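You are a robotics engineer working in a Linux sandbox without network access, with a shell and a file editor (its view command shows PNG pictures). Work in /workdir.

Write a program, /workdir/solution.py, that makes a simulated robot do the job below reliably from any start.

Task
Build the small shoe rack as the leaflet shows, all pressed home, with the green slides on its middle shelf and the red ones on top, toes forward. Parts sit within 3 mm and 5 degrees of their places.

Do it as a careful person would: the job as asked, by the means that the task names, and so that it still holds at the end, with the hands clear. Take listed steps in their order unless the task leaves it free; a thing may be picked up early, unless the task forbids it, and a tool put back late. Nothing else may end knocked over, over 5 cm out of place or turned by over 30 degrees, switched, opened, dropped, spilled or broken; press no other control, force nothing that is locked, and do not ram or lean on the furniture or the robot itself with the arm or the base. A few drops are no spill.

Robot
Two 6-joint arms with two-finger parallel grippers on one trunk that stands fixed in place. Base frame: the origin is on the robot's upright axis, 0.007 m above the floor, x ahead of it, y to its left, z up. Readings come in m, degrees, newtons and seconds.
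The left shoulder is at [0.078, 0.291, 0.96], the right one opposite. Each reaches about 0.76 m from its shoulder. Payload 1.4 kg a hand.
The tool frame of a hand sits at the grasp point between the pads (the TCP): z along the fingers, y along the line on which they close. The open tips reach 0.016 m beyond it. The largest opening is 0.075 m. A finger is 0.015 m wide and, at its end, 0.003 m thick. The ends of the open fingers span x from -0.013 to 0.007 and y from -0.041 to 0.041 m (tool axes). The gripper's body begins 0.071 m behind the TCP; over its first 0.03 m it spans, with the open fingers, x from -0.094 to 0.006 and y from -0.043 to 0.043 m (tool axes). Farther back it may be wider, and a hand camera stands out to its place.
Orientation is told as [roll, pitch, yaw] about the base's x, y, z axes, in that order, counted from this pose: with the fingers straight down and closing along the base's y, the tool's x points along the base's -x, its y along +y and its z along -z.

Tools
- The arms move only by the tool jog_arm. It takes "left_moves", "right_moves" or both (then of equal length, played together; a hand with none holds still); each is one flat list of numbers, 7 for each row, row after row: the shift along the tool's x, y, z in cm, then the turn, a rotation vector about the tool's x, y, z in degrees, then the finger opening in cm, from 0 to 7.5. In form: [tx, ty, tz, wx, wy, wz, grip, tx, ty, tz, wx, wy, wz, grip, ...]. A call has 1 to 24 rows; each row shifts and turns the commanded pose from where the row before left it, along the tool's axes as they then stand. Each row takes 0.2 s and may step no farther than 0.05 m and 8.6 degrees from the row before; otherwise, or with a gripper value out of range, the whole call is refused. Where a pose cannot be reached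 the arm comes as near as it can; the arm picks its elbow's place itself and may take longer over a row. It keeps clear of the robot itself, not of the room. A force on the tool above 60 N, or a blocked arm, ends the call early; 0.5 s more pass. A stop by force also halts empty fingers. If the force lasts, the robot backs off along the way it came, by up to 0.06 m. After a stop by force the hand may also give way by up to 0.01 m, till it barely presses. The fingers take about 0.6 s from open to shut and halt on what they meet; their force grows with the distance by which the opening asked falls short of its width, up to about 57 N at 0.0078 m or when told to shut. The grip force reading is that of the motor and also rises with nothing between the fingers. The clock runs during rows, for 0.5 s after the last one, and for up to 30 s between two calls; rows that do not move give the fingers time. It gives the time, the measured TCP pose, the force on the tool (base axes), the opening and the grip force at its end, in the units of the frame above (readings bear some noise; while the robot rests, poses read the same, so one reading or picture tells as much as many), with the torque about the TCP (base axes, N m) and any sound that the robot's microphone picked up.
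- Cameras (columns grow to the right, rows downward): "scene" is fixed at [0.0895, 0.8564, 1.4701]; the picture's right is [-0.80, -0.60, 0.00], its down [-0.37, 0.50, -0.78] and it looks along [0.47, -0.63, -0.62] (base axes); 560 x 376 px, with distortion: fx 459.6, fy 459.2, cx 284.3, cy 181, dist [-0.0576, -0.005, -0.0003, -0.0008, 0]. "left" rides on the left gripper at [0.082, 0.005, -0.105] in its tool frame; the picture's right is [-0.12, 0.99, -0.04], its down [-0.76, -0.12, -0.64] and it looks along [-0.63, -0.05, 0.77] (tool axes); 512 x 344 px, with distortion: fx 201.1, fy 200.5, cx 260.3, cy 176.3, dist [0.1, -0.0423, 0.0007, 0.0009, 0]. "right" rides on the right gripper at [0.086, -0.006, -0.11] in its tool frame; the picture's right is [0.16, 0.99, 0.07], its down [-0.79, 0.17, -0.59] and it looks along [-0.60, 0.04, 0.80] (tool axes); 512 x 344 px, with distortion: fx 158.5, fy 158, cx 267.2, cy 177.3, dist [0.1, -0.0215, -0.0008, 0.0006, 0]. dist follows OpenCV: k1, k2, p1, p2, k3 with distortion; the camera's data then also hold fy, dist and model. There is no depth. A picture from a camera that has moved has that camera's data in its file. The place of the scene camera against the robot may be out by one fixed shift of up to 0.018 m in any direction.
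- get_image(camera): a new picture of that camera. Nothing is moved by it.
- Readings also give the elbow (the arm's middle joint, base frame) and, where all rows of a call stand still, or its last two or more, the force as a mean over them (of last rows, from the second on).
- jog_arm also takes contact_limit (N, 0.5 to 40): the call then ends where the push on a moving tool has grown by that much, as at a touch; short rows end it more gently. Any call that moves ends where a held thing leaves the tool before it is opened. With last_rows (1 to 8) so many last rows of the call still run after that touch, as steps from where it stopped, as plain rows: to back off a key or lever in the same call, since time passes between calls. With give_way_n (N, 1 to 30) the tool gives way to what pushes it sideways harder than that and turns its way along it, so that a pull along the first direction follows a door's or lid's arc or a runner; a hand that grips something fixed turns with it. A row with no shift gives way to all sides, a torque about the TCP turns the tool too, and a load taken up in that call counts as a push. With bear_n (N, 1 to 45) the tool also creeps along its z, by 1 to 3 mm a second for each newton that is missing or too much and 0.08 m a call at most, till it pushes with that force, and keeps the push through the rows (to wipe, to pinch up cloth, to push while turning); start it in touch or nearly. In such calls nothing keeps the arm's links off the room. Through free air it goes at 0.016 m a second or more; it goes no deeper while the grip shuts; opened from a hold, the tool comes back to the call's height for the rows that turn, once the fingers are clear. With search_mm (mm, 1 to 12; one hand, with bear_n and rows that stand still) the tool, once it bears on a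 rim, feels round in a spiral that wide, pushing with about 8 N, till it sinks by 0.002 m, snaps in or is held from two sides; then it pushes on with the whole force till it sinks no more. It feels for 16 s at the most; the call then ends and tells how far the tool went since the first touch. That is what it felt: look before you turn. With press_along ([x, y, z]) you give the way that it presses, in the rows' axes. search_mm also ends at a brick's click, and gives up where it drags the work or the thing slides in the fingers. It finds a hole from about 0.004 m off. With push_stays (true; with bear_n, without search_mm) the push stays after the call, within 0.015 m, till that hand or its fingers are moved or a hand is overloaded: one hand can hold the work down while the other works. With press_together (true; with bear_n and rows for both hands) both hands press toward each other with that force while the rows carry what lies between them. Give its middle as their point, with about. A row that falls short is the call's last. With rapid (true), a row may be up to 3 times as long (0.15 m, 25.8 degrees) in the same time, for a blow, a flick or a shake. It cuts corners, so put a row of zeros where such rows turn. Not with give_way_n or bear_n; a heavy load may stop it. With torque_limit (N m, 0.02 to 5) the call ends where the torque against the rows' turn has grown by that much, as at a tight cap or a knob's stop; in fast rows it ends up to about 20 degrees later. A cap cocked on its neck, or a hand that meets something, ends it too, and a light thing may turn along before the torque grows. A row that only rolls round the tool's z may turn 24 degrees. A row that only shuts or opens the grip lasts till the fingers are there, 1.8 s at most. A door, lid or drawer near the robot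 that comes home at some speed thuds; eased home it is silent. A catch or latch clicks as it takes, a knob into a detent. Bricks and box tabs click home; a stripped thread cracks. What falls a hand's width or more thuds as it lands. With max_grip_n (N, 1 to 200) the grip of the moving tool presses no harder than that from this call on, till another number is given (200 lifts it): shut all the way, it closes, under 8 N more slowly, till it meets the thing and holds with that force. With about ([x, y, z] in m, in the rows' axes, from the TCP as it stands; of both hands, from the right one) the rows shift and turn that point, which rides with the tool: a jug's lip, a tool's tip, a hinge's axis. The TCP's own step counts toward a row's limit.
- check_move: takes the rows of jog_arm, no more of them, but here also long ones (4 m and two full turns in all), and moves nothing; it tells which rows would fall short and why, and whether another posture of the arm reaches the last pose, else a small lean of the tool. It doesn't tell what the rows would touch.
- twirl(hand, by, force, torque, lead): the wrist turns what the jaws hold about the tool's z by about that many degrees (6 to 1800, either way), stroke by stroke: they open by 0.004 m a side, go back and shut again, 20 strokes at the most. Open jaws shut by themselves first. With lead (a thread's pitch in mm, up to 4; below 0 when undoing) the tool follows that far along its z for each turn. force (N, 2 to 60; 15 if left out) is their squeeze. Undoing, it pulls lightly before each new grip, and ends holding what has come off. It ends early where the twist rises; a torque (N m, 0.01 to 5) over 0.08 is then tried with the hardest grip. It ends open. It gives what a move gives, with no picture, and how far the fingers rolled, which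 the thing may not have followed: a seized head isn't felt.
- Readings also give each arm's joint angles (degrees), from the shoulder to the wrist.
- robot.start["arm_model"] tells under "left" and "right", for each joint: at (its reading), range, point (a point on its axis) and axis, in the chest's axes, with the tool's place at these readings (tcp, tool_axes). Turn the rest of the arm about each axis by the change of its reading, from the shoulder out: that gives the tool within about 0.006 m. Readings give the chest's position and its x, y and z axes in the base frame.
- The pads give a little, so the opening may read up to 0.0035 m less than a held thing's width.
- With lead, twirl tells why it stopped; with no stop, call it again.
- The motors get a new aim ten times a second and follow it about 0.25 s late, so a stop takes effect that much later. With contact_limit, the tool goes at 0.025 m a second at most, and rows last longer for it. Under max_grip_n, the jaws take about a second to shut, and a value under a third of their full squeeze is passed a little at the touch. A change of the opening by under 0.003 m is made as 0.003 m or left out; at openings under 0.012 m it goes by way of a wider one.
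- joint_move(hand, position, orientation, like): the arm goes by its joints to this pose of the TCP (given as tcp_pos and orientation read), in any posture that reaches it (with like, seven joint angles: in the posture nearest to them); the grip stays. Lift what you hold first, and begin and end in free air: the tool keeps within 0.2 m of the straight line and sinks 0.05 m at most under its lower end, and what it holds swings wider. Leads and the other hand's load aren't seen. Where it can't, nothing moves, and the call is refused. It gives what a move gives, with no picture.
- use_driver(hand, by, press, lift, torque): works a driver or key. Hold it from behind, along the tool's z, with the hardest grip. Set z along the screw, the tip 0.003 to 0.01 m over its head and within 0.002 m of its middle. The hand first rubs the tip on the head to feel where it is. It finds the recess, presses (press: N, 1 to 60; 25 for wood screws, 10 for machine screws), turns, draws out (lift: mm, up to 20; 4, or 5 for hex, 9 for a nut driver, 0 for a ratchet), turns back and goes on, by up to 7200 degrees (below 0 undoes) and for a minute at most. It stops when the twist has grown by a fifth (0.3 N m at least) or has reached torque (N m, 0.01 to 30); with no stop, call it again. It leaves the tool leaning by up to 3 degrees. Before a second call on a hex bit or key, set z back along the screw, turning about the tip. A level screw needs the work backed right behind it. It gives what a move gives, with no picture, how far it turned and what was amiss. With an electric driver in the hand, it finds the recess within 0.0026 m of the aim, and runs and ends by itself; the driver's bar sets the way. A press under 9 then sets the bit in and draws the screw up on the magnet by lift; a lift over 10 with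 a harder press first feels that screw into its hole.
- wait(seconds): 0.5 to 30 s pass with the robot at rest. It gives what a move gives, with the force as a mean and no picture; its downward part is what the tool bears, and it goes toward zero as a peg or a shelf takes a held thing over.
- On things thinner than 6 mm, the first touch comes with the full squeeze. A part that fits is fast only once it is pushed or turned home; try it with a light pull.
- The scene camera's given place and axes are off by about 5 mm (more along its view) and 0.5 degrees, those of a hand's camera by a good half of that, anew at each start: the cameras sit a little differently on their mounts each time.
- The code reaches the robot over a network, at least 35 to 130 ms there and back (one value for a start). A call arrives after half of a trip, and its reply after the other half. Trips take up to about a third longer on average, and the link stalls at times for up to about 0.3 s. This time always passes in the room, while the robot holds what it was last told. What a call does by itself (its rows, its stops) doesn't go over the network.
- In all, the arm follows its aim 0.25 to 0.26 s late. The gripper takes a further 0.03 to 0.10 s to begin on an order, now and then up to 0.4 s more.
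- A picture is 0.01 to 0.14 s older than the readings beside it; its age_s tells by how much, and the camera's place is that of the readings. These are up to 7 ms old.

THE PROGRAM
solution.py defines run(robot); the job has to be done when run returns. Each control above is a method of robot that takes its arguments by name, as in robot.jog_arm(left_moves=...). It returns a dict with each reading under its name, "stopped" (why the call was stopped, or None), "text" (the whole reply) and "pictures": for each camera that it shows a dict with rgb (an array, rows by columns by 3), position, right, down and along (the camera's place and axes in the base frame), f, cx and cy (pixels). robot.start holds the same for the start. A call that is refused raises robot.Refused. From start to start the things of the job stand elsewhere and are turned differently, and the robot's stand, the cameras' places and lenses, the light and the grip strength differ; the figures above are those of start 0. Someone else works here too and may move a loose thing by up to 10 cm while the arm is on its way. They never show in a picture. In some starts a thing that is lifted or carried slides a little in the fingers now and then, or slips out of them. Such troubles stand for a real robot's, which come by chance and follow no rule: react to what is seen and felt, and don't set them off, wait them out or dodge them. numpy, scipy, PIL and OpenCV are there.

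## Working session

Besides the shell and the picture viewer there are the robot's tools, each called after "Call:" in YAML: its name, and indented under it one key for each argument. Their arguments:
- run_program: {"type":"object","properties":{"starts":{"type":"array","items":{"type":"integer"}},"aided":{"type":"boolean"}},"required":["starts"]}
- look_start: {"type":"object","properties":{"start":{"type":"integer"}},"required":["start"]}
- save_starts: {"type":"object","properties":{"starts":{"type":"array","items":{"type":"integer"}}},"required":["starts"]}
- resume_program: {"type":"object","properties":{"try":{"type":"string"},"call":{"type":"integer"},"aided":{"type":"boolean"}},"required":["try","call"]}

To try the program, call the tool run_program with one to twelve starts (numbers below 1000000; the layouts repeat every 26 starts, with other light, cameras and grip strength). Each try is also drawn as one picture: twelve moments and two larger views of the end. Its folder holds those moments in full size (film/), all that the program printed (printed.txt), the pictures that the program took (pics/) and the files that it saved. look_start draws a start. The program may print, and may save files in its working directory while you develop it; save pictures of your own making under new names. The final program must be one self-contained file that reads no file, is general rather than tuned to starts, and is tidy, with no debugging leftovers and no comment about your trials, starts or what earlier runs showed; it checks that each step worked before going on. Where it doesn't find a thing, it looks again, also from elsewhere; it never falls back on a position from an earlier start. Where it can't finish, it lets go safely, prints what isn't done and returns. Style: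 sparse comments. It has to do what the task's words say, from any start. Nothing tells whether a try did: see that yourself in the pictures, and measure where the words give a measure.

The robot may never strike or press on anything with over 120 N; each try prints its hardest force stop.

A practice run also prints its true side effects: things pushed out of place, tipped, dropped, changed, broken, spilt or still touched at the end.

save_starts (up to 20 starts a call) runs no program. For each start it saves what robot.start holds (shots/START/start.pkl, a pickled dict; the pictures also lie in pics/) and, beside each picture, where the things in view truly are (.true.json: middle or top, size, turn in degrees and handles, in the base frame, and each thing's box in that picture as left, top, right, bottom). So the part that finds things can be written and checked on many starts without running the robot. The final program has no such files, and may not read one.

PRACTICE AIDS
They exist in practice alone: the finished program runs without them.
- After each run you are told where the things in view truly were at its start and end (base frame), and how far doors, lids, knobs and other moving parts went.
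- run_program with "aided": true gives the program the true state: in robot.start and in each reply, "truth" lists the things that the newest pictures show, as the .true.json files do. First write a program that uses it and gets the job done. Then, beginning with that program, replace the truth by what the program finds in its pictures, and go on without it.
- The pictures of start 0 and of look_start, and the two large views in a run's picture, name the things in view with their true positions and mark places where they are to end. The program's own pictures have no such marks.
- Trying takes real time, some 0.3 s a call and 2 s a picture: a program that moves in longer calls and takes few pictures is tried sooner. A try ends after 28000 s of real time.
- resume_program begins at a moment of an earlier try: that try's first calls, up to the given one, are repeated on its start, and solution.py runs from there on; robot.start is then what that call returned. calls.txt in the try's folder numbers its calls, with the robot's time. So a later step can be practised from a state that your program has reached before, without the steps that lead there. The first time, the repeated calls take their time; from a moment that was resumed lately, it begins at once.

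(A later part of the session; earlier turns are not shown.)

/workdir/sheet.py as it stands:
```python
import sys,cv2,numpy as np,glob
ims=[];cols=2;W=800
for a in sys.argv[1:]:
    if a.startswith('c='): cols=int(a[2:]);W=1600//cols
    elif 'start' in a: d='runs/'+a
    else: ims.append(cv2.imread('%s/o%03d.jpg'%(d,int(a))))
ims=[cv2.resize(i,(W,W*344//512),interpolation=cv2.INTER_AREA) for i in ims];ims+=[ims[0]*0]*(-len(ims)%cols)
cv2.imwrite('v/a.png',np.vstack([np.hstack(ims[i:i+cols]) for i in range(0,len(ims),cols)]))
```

```bash
cd /workdir && cat src/cam.py && cat off.py && cat src/devhooks.py && ls runs/044_start55 runs/044_start55/pics | head -70
```

```text
# ---------------------------------------------------------------- pictures

TINTS = {"blue": (-0.6, 0.3, 1.0), "cream": (0.6, 0.3, 0.1), "pink": (0.9, -0.6, 0.4),
         "green": (-0.8, 1.4, -0.6), "red": (1.0, -0.9, -0.1), "wood": (0.8, 0.4, -1.2), "pale": (0.2, 0.4, 0.4)}
VIVID, IVORY = ("green", "red"), np.float32([0.61, 0.6, 0.518])


class View:
    """One picture, its lens and the camera's pose as the robot reports it."""

    def __init__(self, camera, picture):
        self.camera = camera
        self.rgb = np.ascontiguousarray(picture["rgb"], np.uint8)
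        self.h, self.w = self.rgb.shape[:2]
        u, _, vt = np.linalg.svd(np.array([picture["right"], picture["down"], picture["along"]], float).T)
        self.T = pose(u @ vt, picture["position"])
        self.f = np.float32([picture["f"], picture.get("fy", picture["f"])])
        self.c = np.float32([picture["cx"], picture["cy"]])
        self.dist = [float(k) for k in picture.get("dist", np.zeros(5))]
        self.soft = cv2.GaussianBlur(self.rgb.astype(np.float32), (0, 0), 0.6)
        self.mask = np.zeros((self.h, self.w), np.uint8)
        r = np.linspace(0, 3, 600)
        bent = self.bend(r, 0 * r, r * r)[0]
        self.rim = float(r[np.argmax(np.r_[np.diff(bent) < 0.002, True])] ** 2)

    def bend(self, x, y, r2):
        k1, k2, p1, p2, k3 = self.dist
        k = 1 + r2 * (k1 + r2 * (k2 + r2 * k3))
        return x * k + 2 * p1 * x * y + p2 * (r2 + 2 * x * x), y * k + p1 * (r2 + 2 * y * y) + 2 * p2 * x * y

    def project(self, P):
        """Pixels of points (camera axes) and whether they lie in the picture."""
        z = np.maximum(P[..., 2], 1e-3)
        x, y = np.clip(P[..., 0] / z, -9, 9), np.clip(P[..., 1] / z, -9, 9)
        r2 = x * x + y * y
        u, v = self.bend(x, y, np.minimum(r2, self.rim))
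        u, v = u * self.f[0] + self.c[0], v * self.f[1] + self.c[1]
        inside = (u > 3) & (v > 3) & (u < self.w - 4) & (v < self.h - 4)
        return np.stack([u, v], -1), inside & (z > 0.01) & (r2 < 0.9 * self.rim)

    def cover(self, pieces, margin=4):
        for piece in pieces:
            cv2.fillConvexPoly(self.mask, cv2.convexHull(np.int32(self.project(piece)[0])), 255)
        self.mask = cv2.dilate(self.mask, None, iterations=margin)

    def shows(self, P):
        uv, inside = self.project(P)
        return uv, inside & (sample(self.mask, uv) == 0)

    def tinted(self, colour):
        """How much of a colour each pixel has; for a vivid one, whatever the shade. With no colour: less shade, more hue."""
        if colour is None:
            return 2 * self.soft - 1.4 * (self.soft @ IVORY)[..., None] * IVORY
        image = self.soft @ np.float32(TINTS[colour])
        return 300 * image / (self.soft.sum(2) + 30) if colour in VIVID else image


def sample(image, uv):
    flat = np.asarray(uv, np.float32).reshape(-1, 2)
    n = len(flat)
    grid = np.zeros((n + -n % 512 or 512, 2), np.float32)
    grid[:n] = flat
    out = cv2.remap(image, grid.reshape(-1, 512, 2), None, cv2.INTER_LINEAR, borderMode=cv2.BORDER_REPLICATE)
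    return out.reshape(len(grid), -1)[:n].reshape(uv.shape[:-1] + image.shape[2:])


def edge_frame(view, T, edges):
    """Pixels of edge points, outward normals there, and how a shift of each point moves it along its normal."""
    P = apply(T, edges[:, :3])
    uv = view.project(P)[0]
    flow = (view.project(P[:, None] + 1e-4 * T[:3, :3].T)[0] - uv[:, None]) / 1e-4
    along = unit(np.einsum("ni,nij->nj", edges[:, 3:6], flow))
    normal = np.stack([along[:, 1], -along[:, 0]], 1)
    slope = np.einsum("nij,nj->ni", flow, normal)
    way = np.where((slope * edges[:, 6:9]).sum(1) < 0, -1, 1)[:, None]
    return uv, normal * way, slope * way


def find_edges(image, uv, normal, reach, floor):
    """Offset along each normal to where a one-channel image falls most, or a colour image changes most."""
    reach = reach[:, None]
    most = np.ceil(reach.max()) + 1.5
    steps = np.arange(-most, most + 0.1, 0.5)
    line, aside = uv[:, None] + steps[:, None] * normal[:, None], (normal[:, ::-1] * [0.8, -0.8])[:, None]
    profile = (sample(image, line + aside) + sample(image, line - aside)) / 2
    fall = profile[:, :-2] - profile[:, 2:]
    if fall.ndim == 3:
        fall = length(fall)
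    a, b, c, at = fall[:, :-2], fall[:, 1:-1], fall[:, 2:], steps[2:-2]
    merit = b * ((b >= a) & (b > c) & (np.abs(at) <= reach)) * (1 - 0.6 * (at / reach) ** 2)
    i, k = np.arange(len(uv)), merit.argmax(1)
    a, b, c = a[i, k], b[i, k], c[i, k]
    offset = at[k] + 0.25 * (a - c) / np.minimum(a - 2 * b + c, -1e-6)
    found = (merit[i, k] > 0) & (b > floor)
    return np.where(found, offset, 0), found * np.clip(b / (3 * floor), 0, 1)


def contrast(view, image, poses, pairs):
    """For each pose, how plainly the inner points of the pairs stand out from the outer ones."""
    uv, ok = view.shows(apply(np.float32(poses), pairs))
    inner, outer = np.split(sample(image, uv), 2, 1)
    if image.ndim == 3:
        merit = np.tanh(length(inner - outer) / 40) - 0.2
    else:
        merit = np.tanh((inner - outer) / (0.15 * np.abs(inner) + 8))
    return (merit * np.logical_and(*np.split(ok, 2, 1))).mean(1)


def likely_shifts(view, image, T, spread, blur, edges, inset, rng):
    """The few shifts of pose T, drawn from its spread, that suit the picture best."""
    edges = edges[rng.permutation(len(edges))[:140]]
    pairs = np.float32(np.vstack([edges[:, :3] + way * inset * edges[:, 6:9] for way in (-1, 1)]))
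    root = np.linalg.cholesky(spread).T

    def merit(Z):
        return contrast(view, image, T @ twist(Z @ root), pairs) - 0.004 * (Z * Z).sum(1)

    Z = np.vstack([np.zeros(6), 1.3 * rng.normal(size=(int(np.clip(200 * blur ** 2, 80, 3000)), 6))])
    score = merit(Z)
    keep = int(np.clip(5 * blur, 3, 24))
    for step in np.geomspace(0.5, min(0.25, 0.2 / blur), 3 if blur < 1 else 6):
        Z = Z[np.argsort(-score)[:keep]]
        tries = Z[:, None] + step * rng.normal(size=(len(Z), 30, 6)) * (np.arange(30) > 0)[:, None]
        score = merit(tries.reshape(-1, 6)).reshape(len(Z), -1)
        Z, score = tries[np.arange(len(Z)), score.argmax(1)], score.max(1)
        keep = max(3, keep * 3 // 4)
    return Z[np.argsort(-score)[:1 if blur < 1 else 3]] @ root


class Fit:
    """A shift of pose T that puts a shape's edges on the picture's, its information, and the share of edges met."""

    EDGE_NOISE, SHARED_NOISE, FAINTEST = 0.5, 0.1, 2.5

    def __init__(self, view, image, T, spread, visible_edges, start, coarse=False):
        self.count, self.share = 0, 0.0
        # Two further unknowns: how far blur moves every edge, and how much of a thin wall counts to the top.
        prior = np.diag([0.0] * 6 + [1 / 0.25 ** 2, 1 / 0.2 ** 2])
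        prior[:6, :6] = inv(spread)
        usual = np.r_[np.zeros(7), 0.25]
        x = np.r_[start, usual[6:]]
        for reach in (5, 3.5, 2.5, 1.5, 1.5):
            at = T @ twist(x)
            edges = visible_edges(at)
            if len(edges) < 12:
                return
            uv, normal, slope = edge_frame(view, at, edges)
            span = np.clip((slope * edges[:, 6:9]).sum(1) * 0.008, 1.5, reach)
            offset, weight = find_edges(image, uv, normal, span, self.FAINTEST)
            if coarse:
                offset += 0.3 + find_edges(view.soft, uv + (offset[:, None] + 0.3) * normal, normal, 0 * span + 1.5, self.FAINTEST)[0]
            wall = np.maximum(-slope[:, 2] * edges[:, 9], 0)
            J = np.c_[slope @ rot(x[3:6]).T, np.cross(edges[:, :3], slope), np.ones(len(uv)), wall * np.exp(-(wall / 3) ** 2)]
            offset -= J[:, 6:] @ x[6:]
            step, noise = np.zeros(8), self.EDGE_NOISE ** 2 + len(uv) * self.SHARED_NOISE ** 2
            for width in (1.0, 0.5, 0.3, 0.25):
                w = weight / (1 + ((offset - J @ step) / max(reach * width, 0.6)) ** 2) ** 2 / noise
                info = J.T @ (J * w[:, None]) + prior
                step = np.linalg.solve(info, J.T @ (w * offset) - prior @ (x - usual))
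            x += step
        self.met = (weight > 0) & (np.abs(offset - J @ step) < np.maximum(0.0005 * length(slope), 0.8))
        self.count, self.share = self.met.sum(), self.met.mean()
        self.shift, self.spread, self.pose = x[:6], inv(info)[:6, :6], T @ twist(x)
        self.surprise = np.sqrt(x[:6] @ prior[:6, :6] @ x[:6])
        self.edges, self.uv, self.normal = edges, uv, normal
"""Offline replay helpers."""
import os,sys
os.environ['MODS']='kin shapes cam world arms hunt eyes plan job devhooks';os.environ['OMP_NUM_THREADS']=os.environ['OPENBLAS_NUM_THREADS']='1'
exec(open('/workdir/dev.py').read())
def log(*a): print(*a)
def job_of(run):
    F=sorted(glob.glob(f'runs/{run}/c[0-9s]*.pkl'));c=pickle.load(open(F[0],'rb')) if F else dict(start=start(int(run.split('start')[1])))
    j=Job(type('R',(),dict(start=c['start'])))
    for h in SIDE: j.world.mask_hand(j.world.lens[h])
    return j
def at_view(j,run,n):
    d=pickle.load(open(f'runs/{run}/v{n:03d}.pkl','rb'));set_state(j.world,d['state']);v=j.world.view(d['cam'],d['pic']);v.truth=d['truth'];return v
def overlay(w,v,things=None,k=2,fits=()):
    im=cv2.resize(v.rgb,None,fx=k,fy=k,interpolation=cv2.INTER_CUBIC)
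    for t in (w.known() if things is None else things):
        T=scaled(inv(w.camera(v.camera))@w.place(t),1/w.size);uv,ok=v.project(apply(T,t.shape.edges(inv(T)[:3,3])[:,:3]))
        for u in uv[ok]: cv2.circle(im,tuple(int(a) for a in (u+.5)*k),0 if k<3 else 1,(255,0,255),-1)
    for f in fits:
        if f and f.count:
            for u,m in zip(f.uv,f.met): cv2.circle(im,tuple(int(a) for a in (u+.5)*k),1,(0,255,0) if m else (255,0,0),-1)
    cv2.drawContours(im,[c*k for c in cv2.findContours(v.mask,cv2.RETR_LIST,cv2.CHAIN_APPROX_SIMPLE)[0]],-1,(255,255,0))
    return im if v.camera=='scene' else im[::-1,::-1]
def crop(w,v,th,size=400,extra=None,fit=None):
    T=scaled(inv(w.camera(v.camera))@w.place(th),1/w.size);uv,ok=v.project(apply(T,th.shape.edges(inv(T)[:3,3])[:,:3]))
    c=((uv.min(0)+uv.max(0))/2);r=np.ptp(uv,axis=0).max()*.62;k=size/2/r
    im=cv2.warpAffine(v.rgb,np.array([[k,0,size/2-k*c[0]],[0,k,size/2-k*c[1]]]),(size,size),flags=cv2.INTER_CUBIC)
    im=np.uint8(255*(im/255)**.7)
    if fit is None:
        for u in uv[ok]: cv2.circle(im,tuple(int(round(a)) for a in (u-c)*k+size/2),1,(255,0,255),-1)
    elif fit and fit.count:
        for u,m in zip(fit.uv,fit.met): cv2.circle(im,tuple(int(round(a)) for a in (u-c)*k+size/2),1,(0,0,255) if m else (255,0,255),-1)
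    return im if v.camera=='scene' else im[::-1,::-1]
def tile(ims,c=4):
    ims=list(ims)+[ims[0]*0]*(-len(ims)%c);cv2.imwrite('v/a.png',np.vstack([np.hstack(ims[i:i+c]) for i in range(0,len(ims),c)])[...,::-1])
def tour_view(j,d):
    set_state(j.world,d['state']);v=j.world.view(d['cam'],d['pic']);v.truth=d['truth'];return v


# ---- dev only
import sys, pickle, time, traceback, copy
np.set_printoptions(precision=4, suppress=True, linewidth=200)
LOG = dict(t=0.0, n=0, truth=[], views=[], calls=[], moves=[])
def log(*a):
    if a[0] != '  view': flush()
    print('[%5.0f #%d]' % (LOG['t'], len(LOG['calls'])), *a, file=open('log.txt', 'a'))
def mm(v): return (np.asarray(v) * 1000).round(1)
def pd(T): d = untwist(T); return '%s %s' % (mm(d[:3]), np.degrees(d[3:]).round(2))
class Spy:
    def __init__(s, r): s.r = r; s.start = r.start; s.Refused = r.Refused; LOG['truth'] = r.start.get('truth') or []; 
    def jog_arm(s, **k):
        r = s.r.jog_arm(**k); LOG['t'] = r['time']
        ex = [l for l in r['text'].split('\n') if not l.startswith(('left_', 'right_', 'time', 'chest', 'stops so', 'stopped')) and 'joints allow' not in l]
        if ex or r['stopped']: log('ROBOT', r['stopped'], ex)
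        LOG['calls'].append({a: b for a, b in r.items() if a not in ('pictures', 'truth', 'text')})
        return r
    def joint_move(s, **k):
        try: r = s.r.joint_move(**k)
        except s.Refused as e: log('ROBOT refused', e); LOG['calls'].append(k); raise
        LOG['t'] = r['time']; LOG['calls'].append({a: b for a, b in r.items() if a not in ('pictures', 'truth', 'text')})
        if r['stopped']: log('ROBOT', r['stopped'])
        return r
    def get_image(s, **k):
        r = s.r.get_image(**k); LOG['truth'] = r.get('truth') or []; LOG['calls'].append(k); return r
def state(w):
    ix = lambda p: w.things.index(p) if isinstance(p, Thing) else p
    return dict(x=w.x.copy(), P=w.P.copy(), q=dict(w.q), width=dict(w.width), fences=list(w.fences), ground=getattr(w, 'ground', None), shelves=[ix(t) for t in w.shelves],
                things=[(t.name, t.colour, ix(t.parent), t.T, t.done) for t in w.things], girth=[t.girth for t in w.things])
def flush():
    for v in LOG['views']:
        im = cv2.resize(v.rgb, None, fx=2, fy=2, interpolation=cv2.INTER_CUBIC)
        for ok, f in v.drawn:
            for u, m in zip(f.uv, f.met): cv2.circle(im, tuple(int(a) for a in u * 2 + 1), 1, ((0, 255, 0) if ok else (255, 255, 0)) if m else (255, 0, 0), -1)
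        cv2.imwrite('o%03d.jpg' % v.n, (im if v.camera == 'scene' else im[::-1, ::-1])[..., ::-1])
        log('  view', v.n, v.camera, ' '.join(v.notes))
    LOG['views'] = []
def hook():
    ov, om, ol, os_, osend = World.view, World.match, World.locate, World.search, Arms.send
    def view(w, camera, picture):
        any(u.notes for u in LOG['views']) and flush(); v = ov(w, camera, picture); LOG['n'] += 1; v.n = LOG['n']; v.drawn = []; v.notes = []; LOG['views'].append(v)
        pickle.dump(dict(cam=camera, pic=picture, state=state(w), truth=LOG['truth'], t=LOG['t'], call=len(LOG['calls'])), open('v%03d.pkl' % v.n, 'wb'))
        return v
    def match(w, v, t): w.last = om(w, v, t); return w.last
    def locate(w, v, t, *a, **k):
        r = ol(w, v, t, *a, **k); f = w.last
        if f and hasattr(v, 'notes'):
            v.notes.append('%s%s%d(%d,%.2f,%.1f)' % ('' if r else '!', t.name[:2] if 'block' not in t.name else 'BL', w.things.index(t), f.count, f.share, getattr(f, 'surprise', 0)))
            if f.count: v.drawn.append((r, f))
        return r
    def search(w, v, t, *a, **k):
        r = os_(w, v, t, *a, **k)
        if hasattr(v, 'notes'):
            v.notes.append('S:%s%d=%s' % (t.name[:2], w.things.index(t), r and '%d,%.2f' % (t.fit.count, t.fit.share)))
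            if r: v.drawn.append((r, t.fit))
        return r
    def send(a, paths, *r, **k):
        flush(); a0, q0 = dict(a.aim), dict(a.world.q)
        try: osend(a, paths, *r, **k)
        finally: LOG['moves'] += [(h, sys._getframe(1).f_code.co_name, a0[h], q0[h], a.aim[h], a.world.q[h], np.array(p), a.force[h], LOG['t']) for h, p in paths.items()]
    World.view, World.match, World.locate, World.search, Arms.send = view, match, locate, search, send
def compare(w, truth):
    out = []
    for t in w.known():
        T = w.place(t); c = apply(T, t.shape.middle * w.size)
        o = [u for u in truth if t.name in u['name'] and ('block' in t.name) == ('block' in u['name'])]
        if o and t.shape is not TUBE:
            u = min(o, key=lambda u: length(c - u['centre']))
            out.append('%s %s %.1f' % (t.name[:3], mm(c - u['centre']).round(0), wrap(yaw_of(T) - u['yaw'], 360 if t.shape is SLIDE else 180)))
    return ' | '.join(out)

def set_state(w, d):
    th = lambda p: w.things[p] if isinstance(p, int) else p
    w.x, w.P, w.q, w.width, w.fences, w.ground = d['x'].copy(), d['P'].copy(), dict(d['q']), dict(d['width']), list(d['fences']), d['ground']
    w.shelves = [th(i) for i in d['shelves']]
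    for t, (t.name, t.colour, p, t.T, t.done) in zip(w.things, d['things']): t.parent = th(p)
    for t, g in zip(w.things, d.get('girth') or [SLIDE_WIDTH * w.size if t.shape is SLIDE else 0.016 for t in w.things]): t.girth = g
def checkpoint(job, name):
    a = job.arms; log('CHECKPOINT', name)
    pickle.dump(dict(state=state(job.world), arms={k: v for k, v in vars(a).items() if k not in ('robot', 'world', 'reply')}, start={k: v for k, v in a.robot.start.items() if k != 'truth'}, call=len(LOG['calls'])), open('c%s.pkl' % name, 'wb'))
def dev_job(robot):
    hook(); robot = Spy(robot)
    if 'RESUME' not in globals():
        job = Job(robot); job.eyes.survey(); flush()
        if robot.start.get('truth'): log(compare(job.world, robot.start['truth']), job.world.size)
        return job
    import base64, zlib
    c = pickle.loads(zlib.decompress(base64.b64decode(RESUME))); robot.start = c['start']; LOG['calls'] = [None] * c['call']
    job = Job(robot)
    for h in SIDE: job.world.mask_hand(job.world.lens[h])
    set_state(job.world, c['state']); vars(job.arms).update(c['arms'])
    return job
def trace(cls, *names):
    def wrap_(f, n):
        def g(s, *a, **k):
            flush(); log('>', n, *[x if isinstance(x, str) else '%s%d' % (x.name, s.world.things.index(x)) if isinstance(x, Thing) else 'tilt %.0f' % (180 - tilt_of(x.T)) if isinstance(x, Grip) else '' for x in a])
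            return f(s, *a, **k)
        return g
    for n in names: setattr(cls, n, wrap_(getattr(cls, n), n))
def finish():
    flush(); pickle.dump(LOG['calls'], open('calls.pkl', 'wb')); pickle.dump(LOG['moves'], open('moves.pkl', 'wb')); import resource; print('cpu %.0f MB %d' % (time.process_time(), resource.getrusage(0).ru_maxrss // 1024))
runs/044_start55:
calls.txt
film
film.png
log.txt
o001.jpg
o002.jpg
o003.jpg
o004.jpg
o005.jpg
o006.jpg
o007.jpg
o008.jpg
o009.jpg
o010.jpg
o011.jpg
o012.jpg
o013.jpg
o014.jpg
o015.jpg
o016.jpg
o017.jpg
o018.jpg
pics
printed.txt
solution.py
v001.pkl
v002.pkl
v003.pkl
v004.pkl
v005.pkl
v006.pkl
v007.pkl
v008.pkl
v009.pkl
v010.pkl
v011.pkl
v012.pkl
v013.pkl
v014.pkl
v015.pkl
v016.pkl
v017.pkl
v018.pkl

runs/044_start55/pics:
000_left.json
000_left.png
000_right.json
000_right.png
000_scene.json
000_scene.png
007_scene.json
007_scene.png
008_left.json
008_left.png
009_right.json
009_right.png
013_scene.json
013_scene.png
014_left.json
014_left.png
015_right.json
015_right.png
019_scene.json
019_scene.png
020_left.json
020_left.png
021_right.json
021_right.png
```

```bash
cd /workdir && python sheet.py c=2 044_start55 3 6 9 12 && cat runs/044_start55/printed.txt | head -30
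```

```text
FAILED at -1 Trouble('not found: a clear view of the shelves')
Traceback (most recent call last):
  File "solution.py", line 2349, in run
    job = dev_job(robot)
  File "solution.py", line 2323, in dev_job
    job = Job(robot); job.eyes.survey(); flush()
                      ~~~~~~~~~~~~~~~^^
  File "solution.py", line 1460, in survey
    raise Trouble("not found: " + (", ".join(missing) or "a clear view of the shelves"))
<run_path>.Trouble: not found: a clear view of the shelves

During handling of the above exception, another exception occurred:

Traceback (most recent call last):
  File "solution.py", line 2353, in run
    except Exception as e: log(traceback.format_exc()); print('FAILED at', n, repr(e)); job.let_go()
                                                                                        ^^^
UnboundLocalError: cannot access local variable 'job' where it is not associated with a value
```

View /workdir/v/a.png

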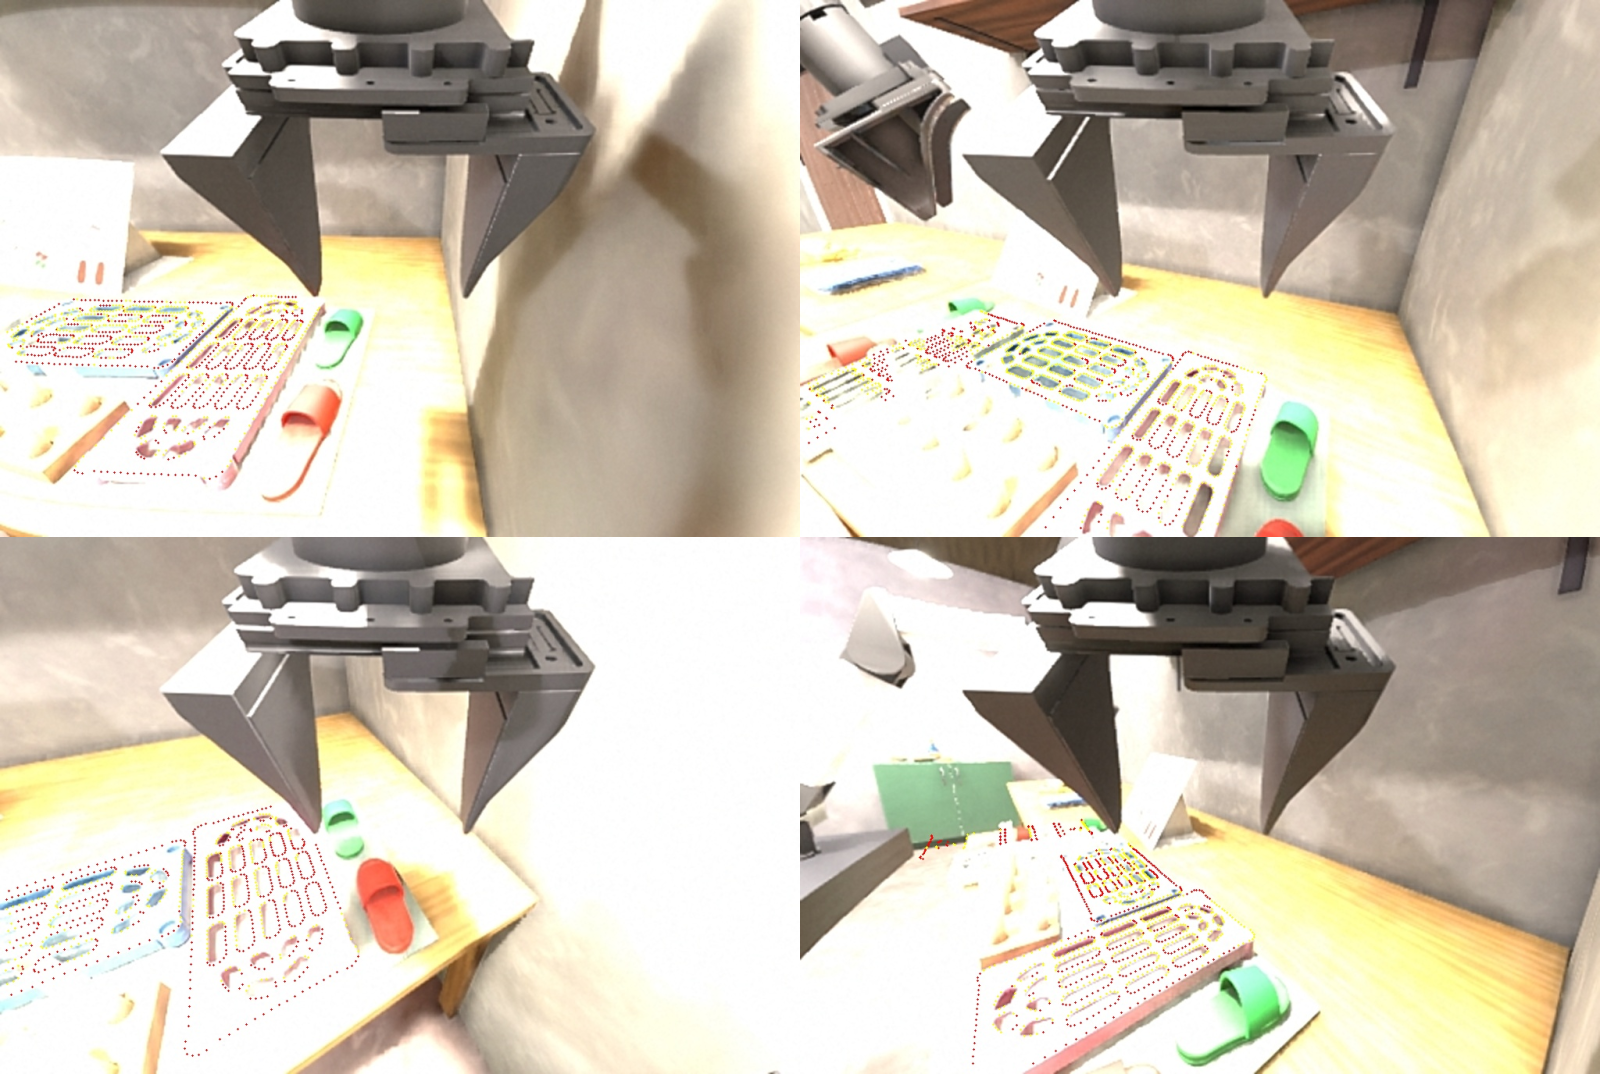

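```bash
cd /workdir && cat > t35.py <<'EOF'
import glob,cv2,numpy as np,re,os
seen={}
for d in sorted(glob.glob('runs/*_start*'))+sorted(glob.glob('shots/*')):
    s=int(re.findall(r'(\d+)$',d)[0])
    if s in seen: continue
    out=[]
    for c in('scene','left','right'):
        f=f'{d}/pics/000_{c}.png'
        if not os.path.exists(f): break
        im=cv2.GaussianBlur(cv2.imread(f),(0,0),0.6)
        out.append((im.min(2)>=248).mean())
    if len(out)==3: seen[s]=out+[d]
print(len(seen))
for k,c in enumerate(('scene','left','right')):
    print(c,[(s,round(seen[s][k],3)) for s in sorted(seen,key=lambda s:-seen[s][k])[:14]])
EOF
python t35.py; cat runs/044_start55/pics/009_right.json | head -c 900; df -h /workdir | tail -1; du -sh runs
```

```text
89
scene [(67, np.float64(0.052)), (149, np.float64(0.049)), (59, np.float64(0.039)), (71, np.float64(0.038)), (37, np.float64(0.036)), (211, np.float64(0.033)), (2, np.float64(0.03)), (210, np.float64(0.029)), (10, np.float64(0.025)), (39, np.float64(0.025)), (4, np.float64(0.024)), (142, np.float64(0.023)), (213, np.float64(0.023)), (209, np.float64(0.016))]
left [(21, np.float64(0.028)), (108, np.float64(0.024)), (147, np.float64(0.022)), (6, np.float64(0.019)), (145, np.float64(0.011)), (26, np.float64(0.007)), (3, np.float64(0.007)), (212, np.float64(0.007)), (70, np.float64(0.007)), (13, np.float64(0.006)), (153, np.float64(0.006)), (24, np.float64(0.006)), (28, np.float64(0.005)), (67, np.float64(0.005))]
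right [(55, np.float64(0.268)), (21, np.float64(0.057)), (9, np.float64(0.038)), (33, np.float64(0.032)), (128, np.float64(0.031)), (31, np.float64(0.026)), (14, np.float64(0.024)), (6, np.float64(0.022)), (49, np.float64(0.022)), (125, np.float64(0.022)), (23, np.float64(0.021)), (2, np.float64(0.016)), (18, np.float64(0.015)), (147, np.float64(0.014))]
{"position": [0.2445, -0.3972, 1.1157], "right": [-0.1421, 0.9898, -0.0147], "down": [0.4338, 0.0756, 0.8979], "along": [0.8897, 0.1212, -0.4401], "f": 177.3, "cx": 247.9, "cy": 173.7, "fy": 177.4, "dist": [0.1, -0.0313, 0.0006, -0.0006, 0], "model": "radial", "age_s": 0.121}/dev/vda        252G   40G   42G  49% /
38G	runs
```

```bash
cd /workdir && cat src/job.py
```

```text
# ---------------------------------------------------------------- the job

SPRING_BACK = 0.0008  # of a slide, towards its heel, when its strap is let go


class Landings:
    """Learns from missed landings how the arm drifts as it sinks, and where a hole that is known so roughly may yet be."""

    def __init__(self, rng, doubt):
        self.holes, self.odds = rng.normal(0, doubt, (300, 2)), np.ones(300)
        self.spot = self.aim = np.zeros(2)
        self.drifts = [np.zeros(2)]

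    def chance(self, spot):
        return np.exp(-(length(self.holes - spot[..., None, :]) / 0.0011) ** 2)

    def missed(self, start, end):
        self.drifts.append(np.clip(0.7 * (end - start), -0.002, 0.002))
        self.odds *= 1 - 0.85 * self.chance(start + self.drifts[-1])
        self.spot = self.holes[np.argmax(self.chance(self.holes) @ self.odds)]
        self.aim = self.spot - np.sum(self.drifts, 0) / (len(self.drifts) - 0.7)


class Job:
    def __init__(self, robot):
        self.world = World(robot.start)
        self.arms = Arms(robot, self.world)
        self.eyes = Eyes(robot, self.world, self.arms)
        self.planner = Planner(self.world)
        self.failures = 0

    def take(self, hand, thing, grip):
        """Closes the hand on a thing."""
        world, arms = self.world, self.arms
        company = [world.block, thing] if thing.parent is world.block else [thing]
        cameras = [hand] + [other for other in SIDE if other == thing.parent] + ["scene"]
        planned = world.place(thing) @ grip.T
        arms.opening[hand] = grip.opening
        arms.travel(hand, arms.standoff(hand, planned, 0.05))
        for distance, stride in ((0.035, 0.015), (0, 0.008)):
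            self.eyes.confirm(cameras, company)
            if gap(planned, world.place(thing) @ grip.T)[0] > 0.02 or thing in world.fallen() and world.overlaps(thing):
                raise Trouble(f"the {thing.name} has moved")
            arms.opening[hand], T = self.planner.entry(hand, thing, grip)
            arms.glide(hand, backed(world.place(thing) @ T, distance), stride)
        self.eyes.look(cameras, company)
        log("grip miss", pd(inv(world.place(thing) @ T) @ world.hand(hand)), "nudge", mm(gap(T, grip.T)[0]), mm(arms.opening[hand]))
        if gap(world.place(thing) @ T, world.hand(hand))[0] > 0.002:
            arms.glide(hand, world.place(thing) @ T, 0.004)
        arms.grip(hand, 0, 25 if thing.shape is SLIDE else 200)
        log("width", world.width[hand], grip.width)
        if not {SLIDE: 0.5, SHELF: 0.75, TUBE: 0.95}[thing.shape] * grip.width - 0.002 < world.width[hand] < 1.1 * grip.width + 0.002:
            world.attach(thing, None if thing.parent is world.block else thing.parent)
            raise Trouble(f"the fingers missed the {thing.name}")
        thing.girth = max(grip.width, world.width[hand])
        world.attach(thing, hand)
        world.loosen(thing, spread([0.5, 2 + 1000 * gap(T, grip.T)[0], 0.5], [2, 0.5, 2]), world.hand(hand))
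        world.assume(lambda X: untwist(world.relative(thing, hand, X) @ grip.T)[:, 1::2], spread(0.4, 0.7)[1::2])

    def fetch(self, hand, thing, grip):
        self.arms.park(OTHER[hand])
        self.take(hand, thing, grip)
        self.arms.back_off(hand, 0.04, UP)

    def carrying(self, hand, place):
        """The hand's pose at which what it holds has this place."""
        return place @ inv(self.world.relative(self.world.held(hand), hand))

    def carry(self, hand, place, height):
        """Takes what the hand holds to some height over a place; ends early, telling False, if it slides in the fingers."""
        world, thing = self.world, self.world.held(hand)
        held = world.relative(thing, hand)
        if world.roofed(thing):
            raise Trouble(f"the {thing.name} is still under a shelf")

        def steady():
            self.eyes.look([hand, "scene"] if thing.shape is SHELF else [hand], [thing])
            log("slip", pd(world.relative(thing, hand) @ inv(held)))
            far, turn = gap(inv(held), inv(world.relative(thing, hand)))
            return far < 0.008 and turn < 5

        return self.arms.travel(hand, self.arms.standoff(hand, self.carrying(hand, place), height, UP), steady)

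    def release(self, hand, parent=None):
        world, thing = self.world, self.world.held(hand)
        self.arms.relax(hand)
        if thing:
            world.attach(thing, parent)
            world.loosen(thing, spread(1.5, 1.5))
        self.arms.grip(hand, min((thing.girth if thing else world.width[hand]) + 0.015, OPEN))
        self.arms.back_off(hand, 0.04)

    def hand_over(self, giver, meeting):
        thing, (place, grip) = self.world.held(giver), meeting
        if self.carry(giver, place, 0):
            self.take(OTHER[giver], thing, grip)
            self.release(giver)

    def put_down(self, hand, place):
        if self.carry(hand, place, 0.03):
            self.arms.glide(hand, self.carrying(hand, place), 0.01)
            self.release(hand)

    def regrip(self, hand, goal):
        """Works towards a hold that suits the goal; failing that, towards any other hold."""
        thing, meet, lay = self.world.held(hand), (self.planner.meeting, self.hand_over), (self.planner.station, self.put_down)
        for aim, (plan, act) in itertools.product((goal, None), {TUBE: [meet], SHELF: [meet, lay], SLIDE: [lay]}[thing.shape]):
            found = plan(hand, aim)
            if found is not None:
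                return act(hand, found)
        raise Trouble(f"the {thing.name} can't be gripped anew")

    def bring(self, things, parent, T):
        """Brings one of the things over pose T in the parent; tells the hand and the pose for the way round it is held."""
        world, planner = self.world, self.planner
        for _ in range(12):
            goal = world.within(parent, T)
            hand = next((hand for hand in SIDE if world.held(hand)), None)
            if hand is None:
                self.fetch(*planner.pick(things, goal))
                continue
            things = [world.held(hand)]
            self.arms.park(OTHER[hand])
            way = planner.delivery(hand, goal)
            if way is None:
                self.regrip(hand, goal)
            elif self.carry(hand, world.within(parent, T @ way), 0.035):
                return hand, T @ way
        raise Trouble(f"no grip suits the {things[0].name}")

    def miss(self, thing, parent, T, spots, X=None):
        """How far the thing's spots lie from where they would at pose T in the parent."""
        return apply(self.world.place(thing, X) - self.world.within(parent, T, X), spots * self.world.size)

    def lower(self, hand, parent, T, spots, depth, play):
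        """Sets what the hand holds down at pose T, where its spots go in by depth if they are no farther off than play."""
        world, arms, thing = self.world, self.arms, self.world.held(hand)
        T, landings = shift(z=depth) @ T, Landings(world.rng, 0.0014 if depth else 0)

        def goal(height):
            return self.carrying(hand, shift(*landings.aim, height) @ world.within(parent, T))

        def look():
            self.eyes.look([hand, OTHER[hand]], [parent, thing])
            miss = self.miss(thing, parent, T, spots)
            log("seen", *mm(miss), arms.force[hand], "aim", mm(landings.aim))
            return miss[:, :2], miss[:, 2]

        def arrived():
            if depth:
                return heights.max() < -depth * world.size / 2 and length(aside).max() < 0.0035
            borne = arms.force[hand][2] > free + 3
            return heights.mean() < (0.003 if borne else 0.001) and length(aside).max() < play + 0.0003

        for turn in range(4):
            if turn % 2 == 0:
                self.eyes.watch(OTHER[hand], [parent, thing], apply(world.within(parent, T), spots * world.size) + 0.01 * UP)
            self.eyes.confirm([OTHER[hand], hand, "scene"], [parent, thing])
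            arms.glide(hand, goal(0.014))
            for n in range(6):
                arms.approach(hand, goal(0.003 if n else 0.006), 0.008 * UP, n > 0)
                (aside, heights), free = look(), arms.force[hand][2]
                start, play = aside, play + 0.00005
                if length(aside - landings.aim).max() > play and heights.max() > -0.002:
                    continue
                for _ in range(3):
                    arms.sink(hand, heights.mean() + 0.001 + depth * (0.33 if heights.max() > -0.002 else 0.8))
                    aside, heights = look()
                    if arrived():
                        return
                    astray = length(aside - landings.spot).max() > (play if heights.max() > -0.002 else 0.0035)
                    if astray or arms.force[hand][2] > free + 7:
                        break
                landings.missed(start.mean(0), aside.mean(0))
                log("landed beside")
                if thing.shape is TUBE and arms.force[hand][2] > free + 2.5:
                    world.assume(lambda X: self.miss(thing, parent, T, spots, X)[..., 2], [0.0012])
                if arms.force[hand][2] > free + 7:
                    break
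            arms.glide(hand, shift(z=0.02 - heights.min()) @ world.hand(hand), 0.008)
        raise Trouble(f"the {thing.name} didn't get to its place")

    def push(self, thing, spots):
        """Presses a part home with the shut fingers, a hand on each spot."""
        world, arms = self.world, self.arms
        pushes = self.planner.pushes(thing, apply(world.place(thing), spots * world.size))
        for hand in SIDE:
            self.arms.park(hand)
        for hand, T, _ in pushes:
            log("push", hand, 180 - tilt_of(T), _)
            arms.opening[hand] = 0
            arms.travel(hand, arms.standoff(hand, world.place(thing) @ T, 0.03, UP))
            self.eyes.confirm([hand, "scene"], [thing])
            arms.glide(hand, shift(z=0.014) @ world.place(thing) @ T)
            for again in (False, True, True):
                over = shift(z=0.005) @ world.place(thing) @ T
                if not again or gap(over, world.hand(hand))[0] > 0.002:
                    arms.approach(hand, over, 0.008 * UP, again)
                    self.eyes.look([hand], [thing])
            log("push miss", pd(inv(shift(z=0.005) @ world.place(thing) @ T) @ world.hand(hand)))
            arms.sink(hand, (world.hand(hand) - world.place(thing) @ T)[2, 3])
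        arms.press({hand: apply(world.hand(hand), contact) for hand, _, contact in pushes}, 19 if len(spots) > 1 else 24)
        world.stir(thing.root(), 1.5, 0.5)
        for hand, _, _ in pushes:
            arms.back_off(hand, 0.03, UP)

    def fit(self, things, parent, home, spots, tops):
        """Puts one of the things at pose home, where it enters at its spots, and presses on its tops till it snaps in."""
        world, arms = self.world, self.arms
        thing = next((thing for thing in things if thing.parent is parent), None)
        if thing is None:
            hand, T = self.bring(things, parent, home)
            thing, spots = world.held(hand), apply(inv(T) @ home, spots)
            self.lower(hand, parent, T, spots, SOCKET_DEPTH, 0.001 if thing.shape is TUBE else 0.0008)
            if thing.shape is TUBE:
                arms.press({hand: world.hand(hand)[:3, 3]}, 19)
                world.stir(parent.root(), 1.5, 0.5)
                if not arms.snaps:
                    self.eyes.confirm([OTHER[hand], hand], [parent, thing])
                    log("after pressing", mm(self.miss(thing, parent, T, spots)))
                    if length(self.miss(thing, parent, T, spots) / [0.0025, 0.0025, 0.008]) > 1:
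                        arms.back_off(hand, 0.03, UP)
                        raise Trouble("the tube isn't in its socket")
            world.put(thing, parent, home, spread([0.3, 0.3, 1.5], 0.3 if arms.snaps else 1))
            self.release(hand)
        if not arms.snaps:
            self.push(thing, tops)
        if not arms.snaps:
            raise Trouble(f"the {thing.name} didn't snap in")
        world.put(thing, parent, home, spread(0.3, 0.15))
        thing.done = True

    def set_tube(self, shelf, corner):
        tubes = [tube for tube in self.world.tubes if not tube.done]
        if self.world.relative(self.world.shelves[1], self.world.block)[0, 3] > 0:
            tubes.reverse()  # the block is emptied from the side where the next shelf lies
        self.fit(tubes, shelf, self.world.facing(shelf) @ shift(*corner - SOCKET_DEPTH * UP), 0 * UP[None], TUBE_LENGTH * UP[None])

    def set_shelf(self, shelf, below):
        self.fit([shelf], below, self.world.facing(below) @ shift(z=STOREY), CORNERS - SHELF_HEIGHT * UP, HUBS)

    def berth(self, shelf, side):
        """A slide's place on a shelf, with its toe towards the robot."""
        return self.world.facing(shelf) @ pose(rz(-90), (side * SLIDE_AT, 0, 0))

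    def lies_at(self, slide, shelf, home, play):
        self.eyes.confirm([*SIDE, "scene"], [shelf, slide])
        off = untwist(inv(home) @ self.world.relative(slide, shelf))
        log("slide off", pd(twist(off)))
        return length(off[:2]) < play and abs(off[2]) < 0.004 and length(off[3:]) < np.radians(3.5)

    def set_slide(self, colour, shelf, side):
        world, home = self.world, self.berth(shelf, side)
        slides = [slide for slide in world.slides if slide.colour == colour and not slide.done]
        hand = self.bring(slides, shelf, home)[0]
        slide = world.held(hand)
        self.lower(hand, shelf, home @ shift(SPRING_BACK), SLIDE_SPOTS, 0, 0.0011)
        self.release(hand, shelf)
        world.assume(lambda X: untwist(inv(home) @ world.relative(slide, shelf, X))[:, 2:5], spread(0.4, 0.5)[2:5])
        slide.done = self.lies_at(slide, shelf, home, 0.0019 + 0.00013 * self.failures)
        if not slide.done:
            raise Trouble(f"the {slide.name} lies off its place")

    def check_slide(self, colour, shelf, side):
        """Sets a slide anew if it hasn't stayed in its place."""
        world, home = self.world, self.berth(shelf, side)
        for slide in world.slides:
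            if slide.done and gap(home, world.relative(slide, shelf))[0] < SLIDE_AT:
                slide.done = False
                world.stir(slide, 1, 1)
                self.eyes.watch("left", [shelf, slide], apply(world.place(slide), SLIDE_SPOTS))
                slide.done = self.lies_at(slide, shelf, home, 0.0026)
                if slide.done:
                    return
        self.set_slide(colour, shelf, side)

    def steps(self):
        world, checks = self.world, []
        blue, cream, pink = world.shelves

        def reach(spot):
            return min(length(apply(world.place(blue) @ world.facing(blue), spot) - arm_base(hand)) for hand in SIDE)

        for below, above, colour in ((blue, cream, "green"), (cream, pink, "red")):
            for corner in sorted(CORNERS, key=lambda corner: (-corner[1], -reach(corner))):
                yield f"a tube on the {below.name}", self.set_tube, (below, corner)
            yield from checks
            yield f"the {above.name}", self.set_shelf, (above, below)
            sides = sorted((1, -1), key=lambda side: -reach([side * SLIDE_AT, 0, 0]))
            for side in sides:
                yield f"a {colour} slide", self.set_slide, (colour, above, side)
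            checks = [(f"the check of a {colour} slide", self.check_slide, (colour, above, side)) for side in sides]
        yield from checks

    def draw_back(self):
        """Takes the hands out into free air; one that is shut without a proper hold opens first."""
        world, arms = self.world, self.arms
        for hand in SIDE:
            thing = world.held(hand)
            if thing and world.width[hand] < 0.003:
                thing.parent = thing.T = None
            with contextlib.suppress(Trouble):
                if world.held(hand) or arms.opening[hand]:
                    arms.back_off(hand, 0, UP if thing else None)
                else:
                    self.release(hand)

    def attempt(self, step, *arguments):
        self.arms.snaps = 0
        for self.failures in range(7):
            self.planner.whim = max(self.failures - 1, 0) / 2
            try:
                return step(*arguments)
            except (Trouble, np.linalg.LinAlgError):
                log("TROUBLE", sys.exc_info()[1])
                self.draw_back()
                self.eyes.review()
        step(*arguments)

    def let_go(self):
        self.draw_back()
        for hand in SIDE:
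            for _ in range(3):
                place = self.world.held(hand) and self.planner.station(hand, None)
                with contextlib.suppress(Trouble):
                    if place is not None:
                        self.put_down(hand, place)
            with contextlib.suppress(Trouble):
                if not self.world.held(hand):
                    self.arms.park(hand)


def run(robot):
    job, left = Job(robot), ["the whole rack"]
    try:
        job.eyes.survey()
        steps = list(job.steps())
        for n, (_, step, arguments) in enumerate(steps):
            left = [name for name, _, _ in steps[n:]]
            job.attempt(step, *arguments)
    except Exception as trouble:
        print(f"Stopped because {trouble}. Not done: {', '.join(left)}.")
    finally:
        job.let_go()
```

```bash
cd /workdir && mkdir -p old/src10 && cp src/*.py old/src10/ && cat ed.py && cat x1.py && cat lg.sh && grep -n "fit\.\(uv\|normal\|edges\|met\)\|\.mask" src/{hunt,eyes,plan,job,arms,world}.py
```

```text
import re
def sub(f,a,b):
    f='/workdir/src/%s.py'%f;s=open(f).read();assert s.count(a)==1,(f,a,s.count(a));open(f,'w').write(s.replace(a,b))
def setdef(f,name,text):
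    """Replaces a function or method (text '' removes it)."""
    f='/workdir/src/%s.py'%f;s=open(f).read()
    m=list(re.finditer(r'^(|    )def %s\(.*\n(?:\1 .*\n|\n(?=\n*\1 ))*'%name,s,re.M));assert len(m)==1,(name,len(m));m=m[0]
    text=text.lstrip('\n');open(f,'w').write(s[:m.start()]+text+(s[m.end():] if text else s[m.end():].lstrip('\n')))
FIRST, LAST = 0, 18
def run(robot):
    trace(Job, 'take', 'release', 'hand_over', 'put_down', 'draw_back'); trace(Eyes, 'watch', 'review', 'hunt')
    olower = Job.lower
    def lower(j, *a):
        checkpoint(j, 's%d' % n); return olower(j, *a)
    Job.lower = lower; n = -1
    try:
        job = dev_job(robot)
        for n, (name, f, a) in list(enumerate(job.steps()))[FIRST:LAST]:
            checkpoint(job, n); log('STEP', n, name); job.attempt(f, *a)
        checkpoint(job, LAST); job.let_go(); print('DONE')
    except Exception as e: log(traceback.format_exc()); print('FAILED at', n, repr(e)); job.let_go()
    print([l.split('TROUBLE')[1].strip()[:50] for l in open('log.txt') if 'TROUBLE' in l][:8])
    finish()
# lg.sh run from to [v]
if [ -z "$4" ]; then F="  view"; else F=XXXX; fi
awk -v a=$2 -v b=$3 '{t=substr($0,2,5)+0} t>=a && t<=b' runs/$1/log.txt | grep -v "CHECKPOINT\|$F" | grep -v "view [0-9]* [a-z]* *$" | cut -c1-150
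src/eyes.py:56:            world.mask_hand(world.lens[hand])
src/world.py:283:            self.mask_hand(view)
src/world.py:339:            for met in (fit.met[fit.edges[:, 10] == n] for n in range(len(parts)) if fit.count):
src/world.py:449:    uv = view.project(apply(fit.pose, fit.edges[:, :3] - thing.shape.inset * fit.edges[:, 6:9]))[0]
src/world.py:456:    test = {"green": (red < -0.2) & (blue < -0.15), "red": red > 0.5, "wood": (red - blue > 0.1) | (fit.edges[:, 10] > 0)}
```

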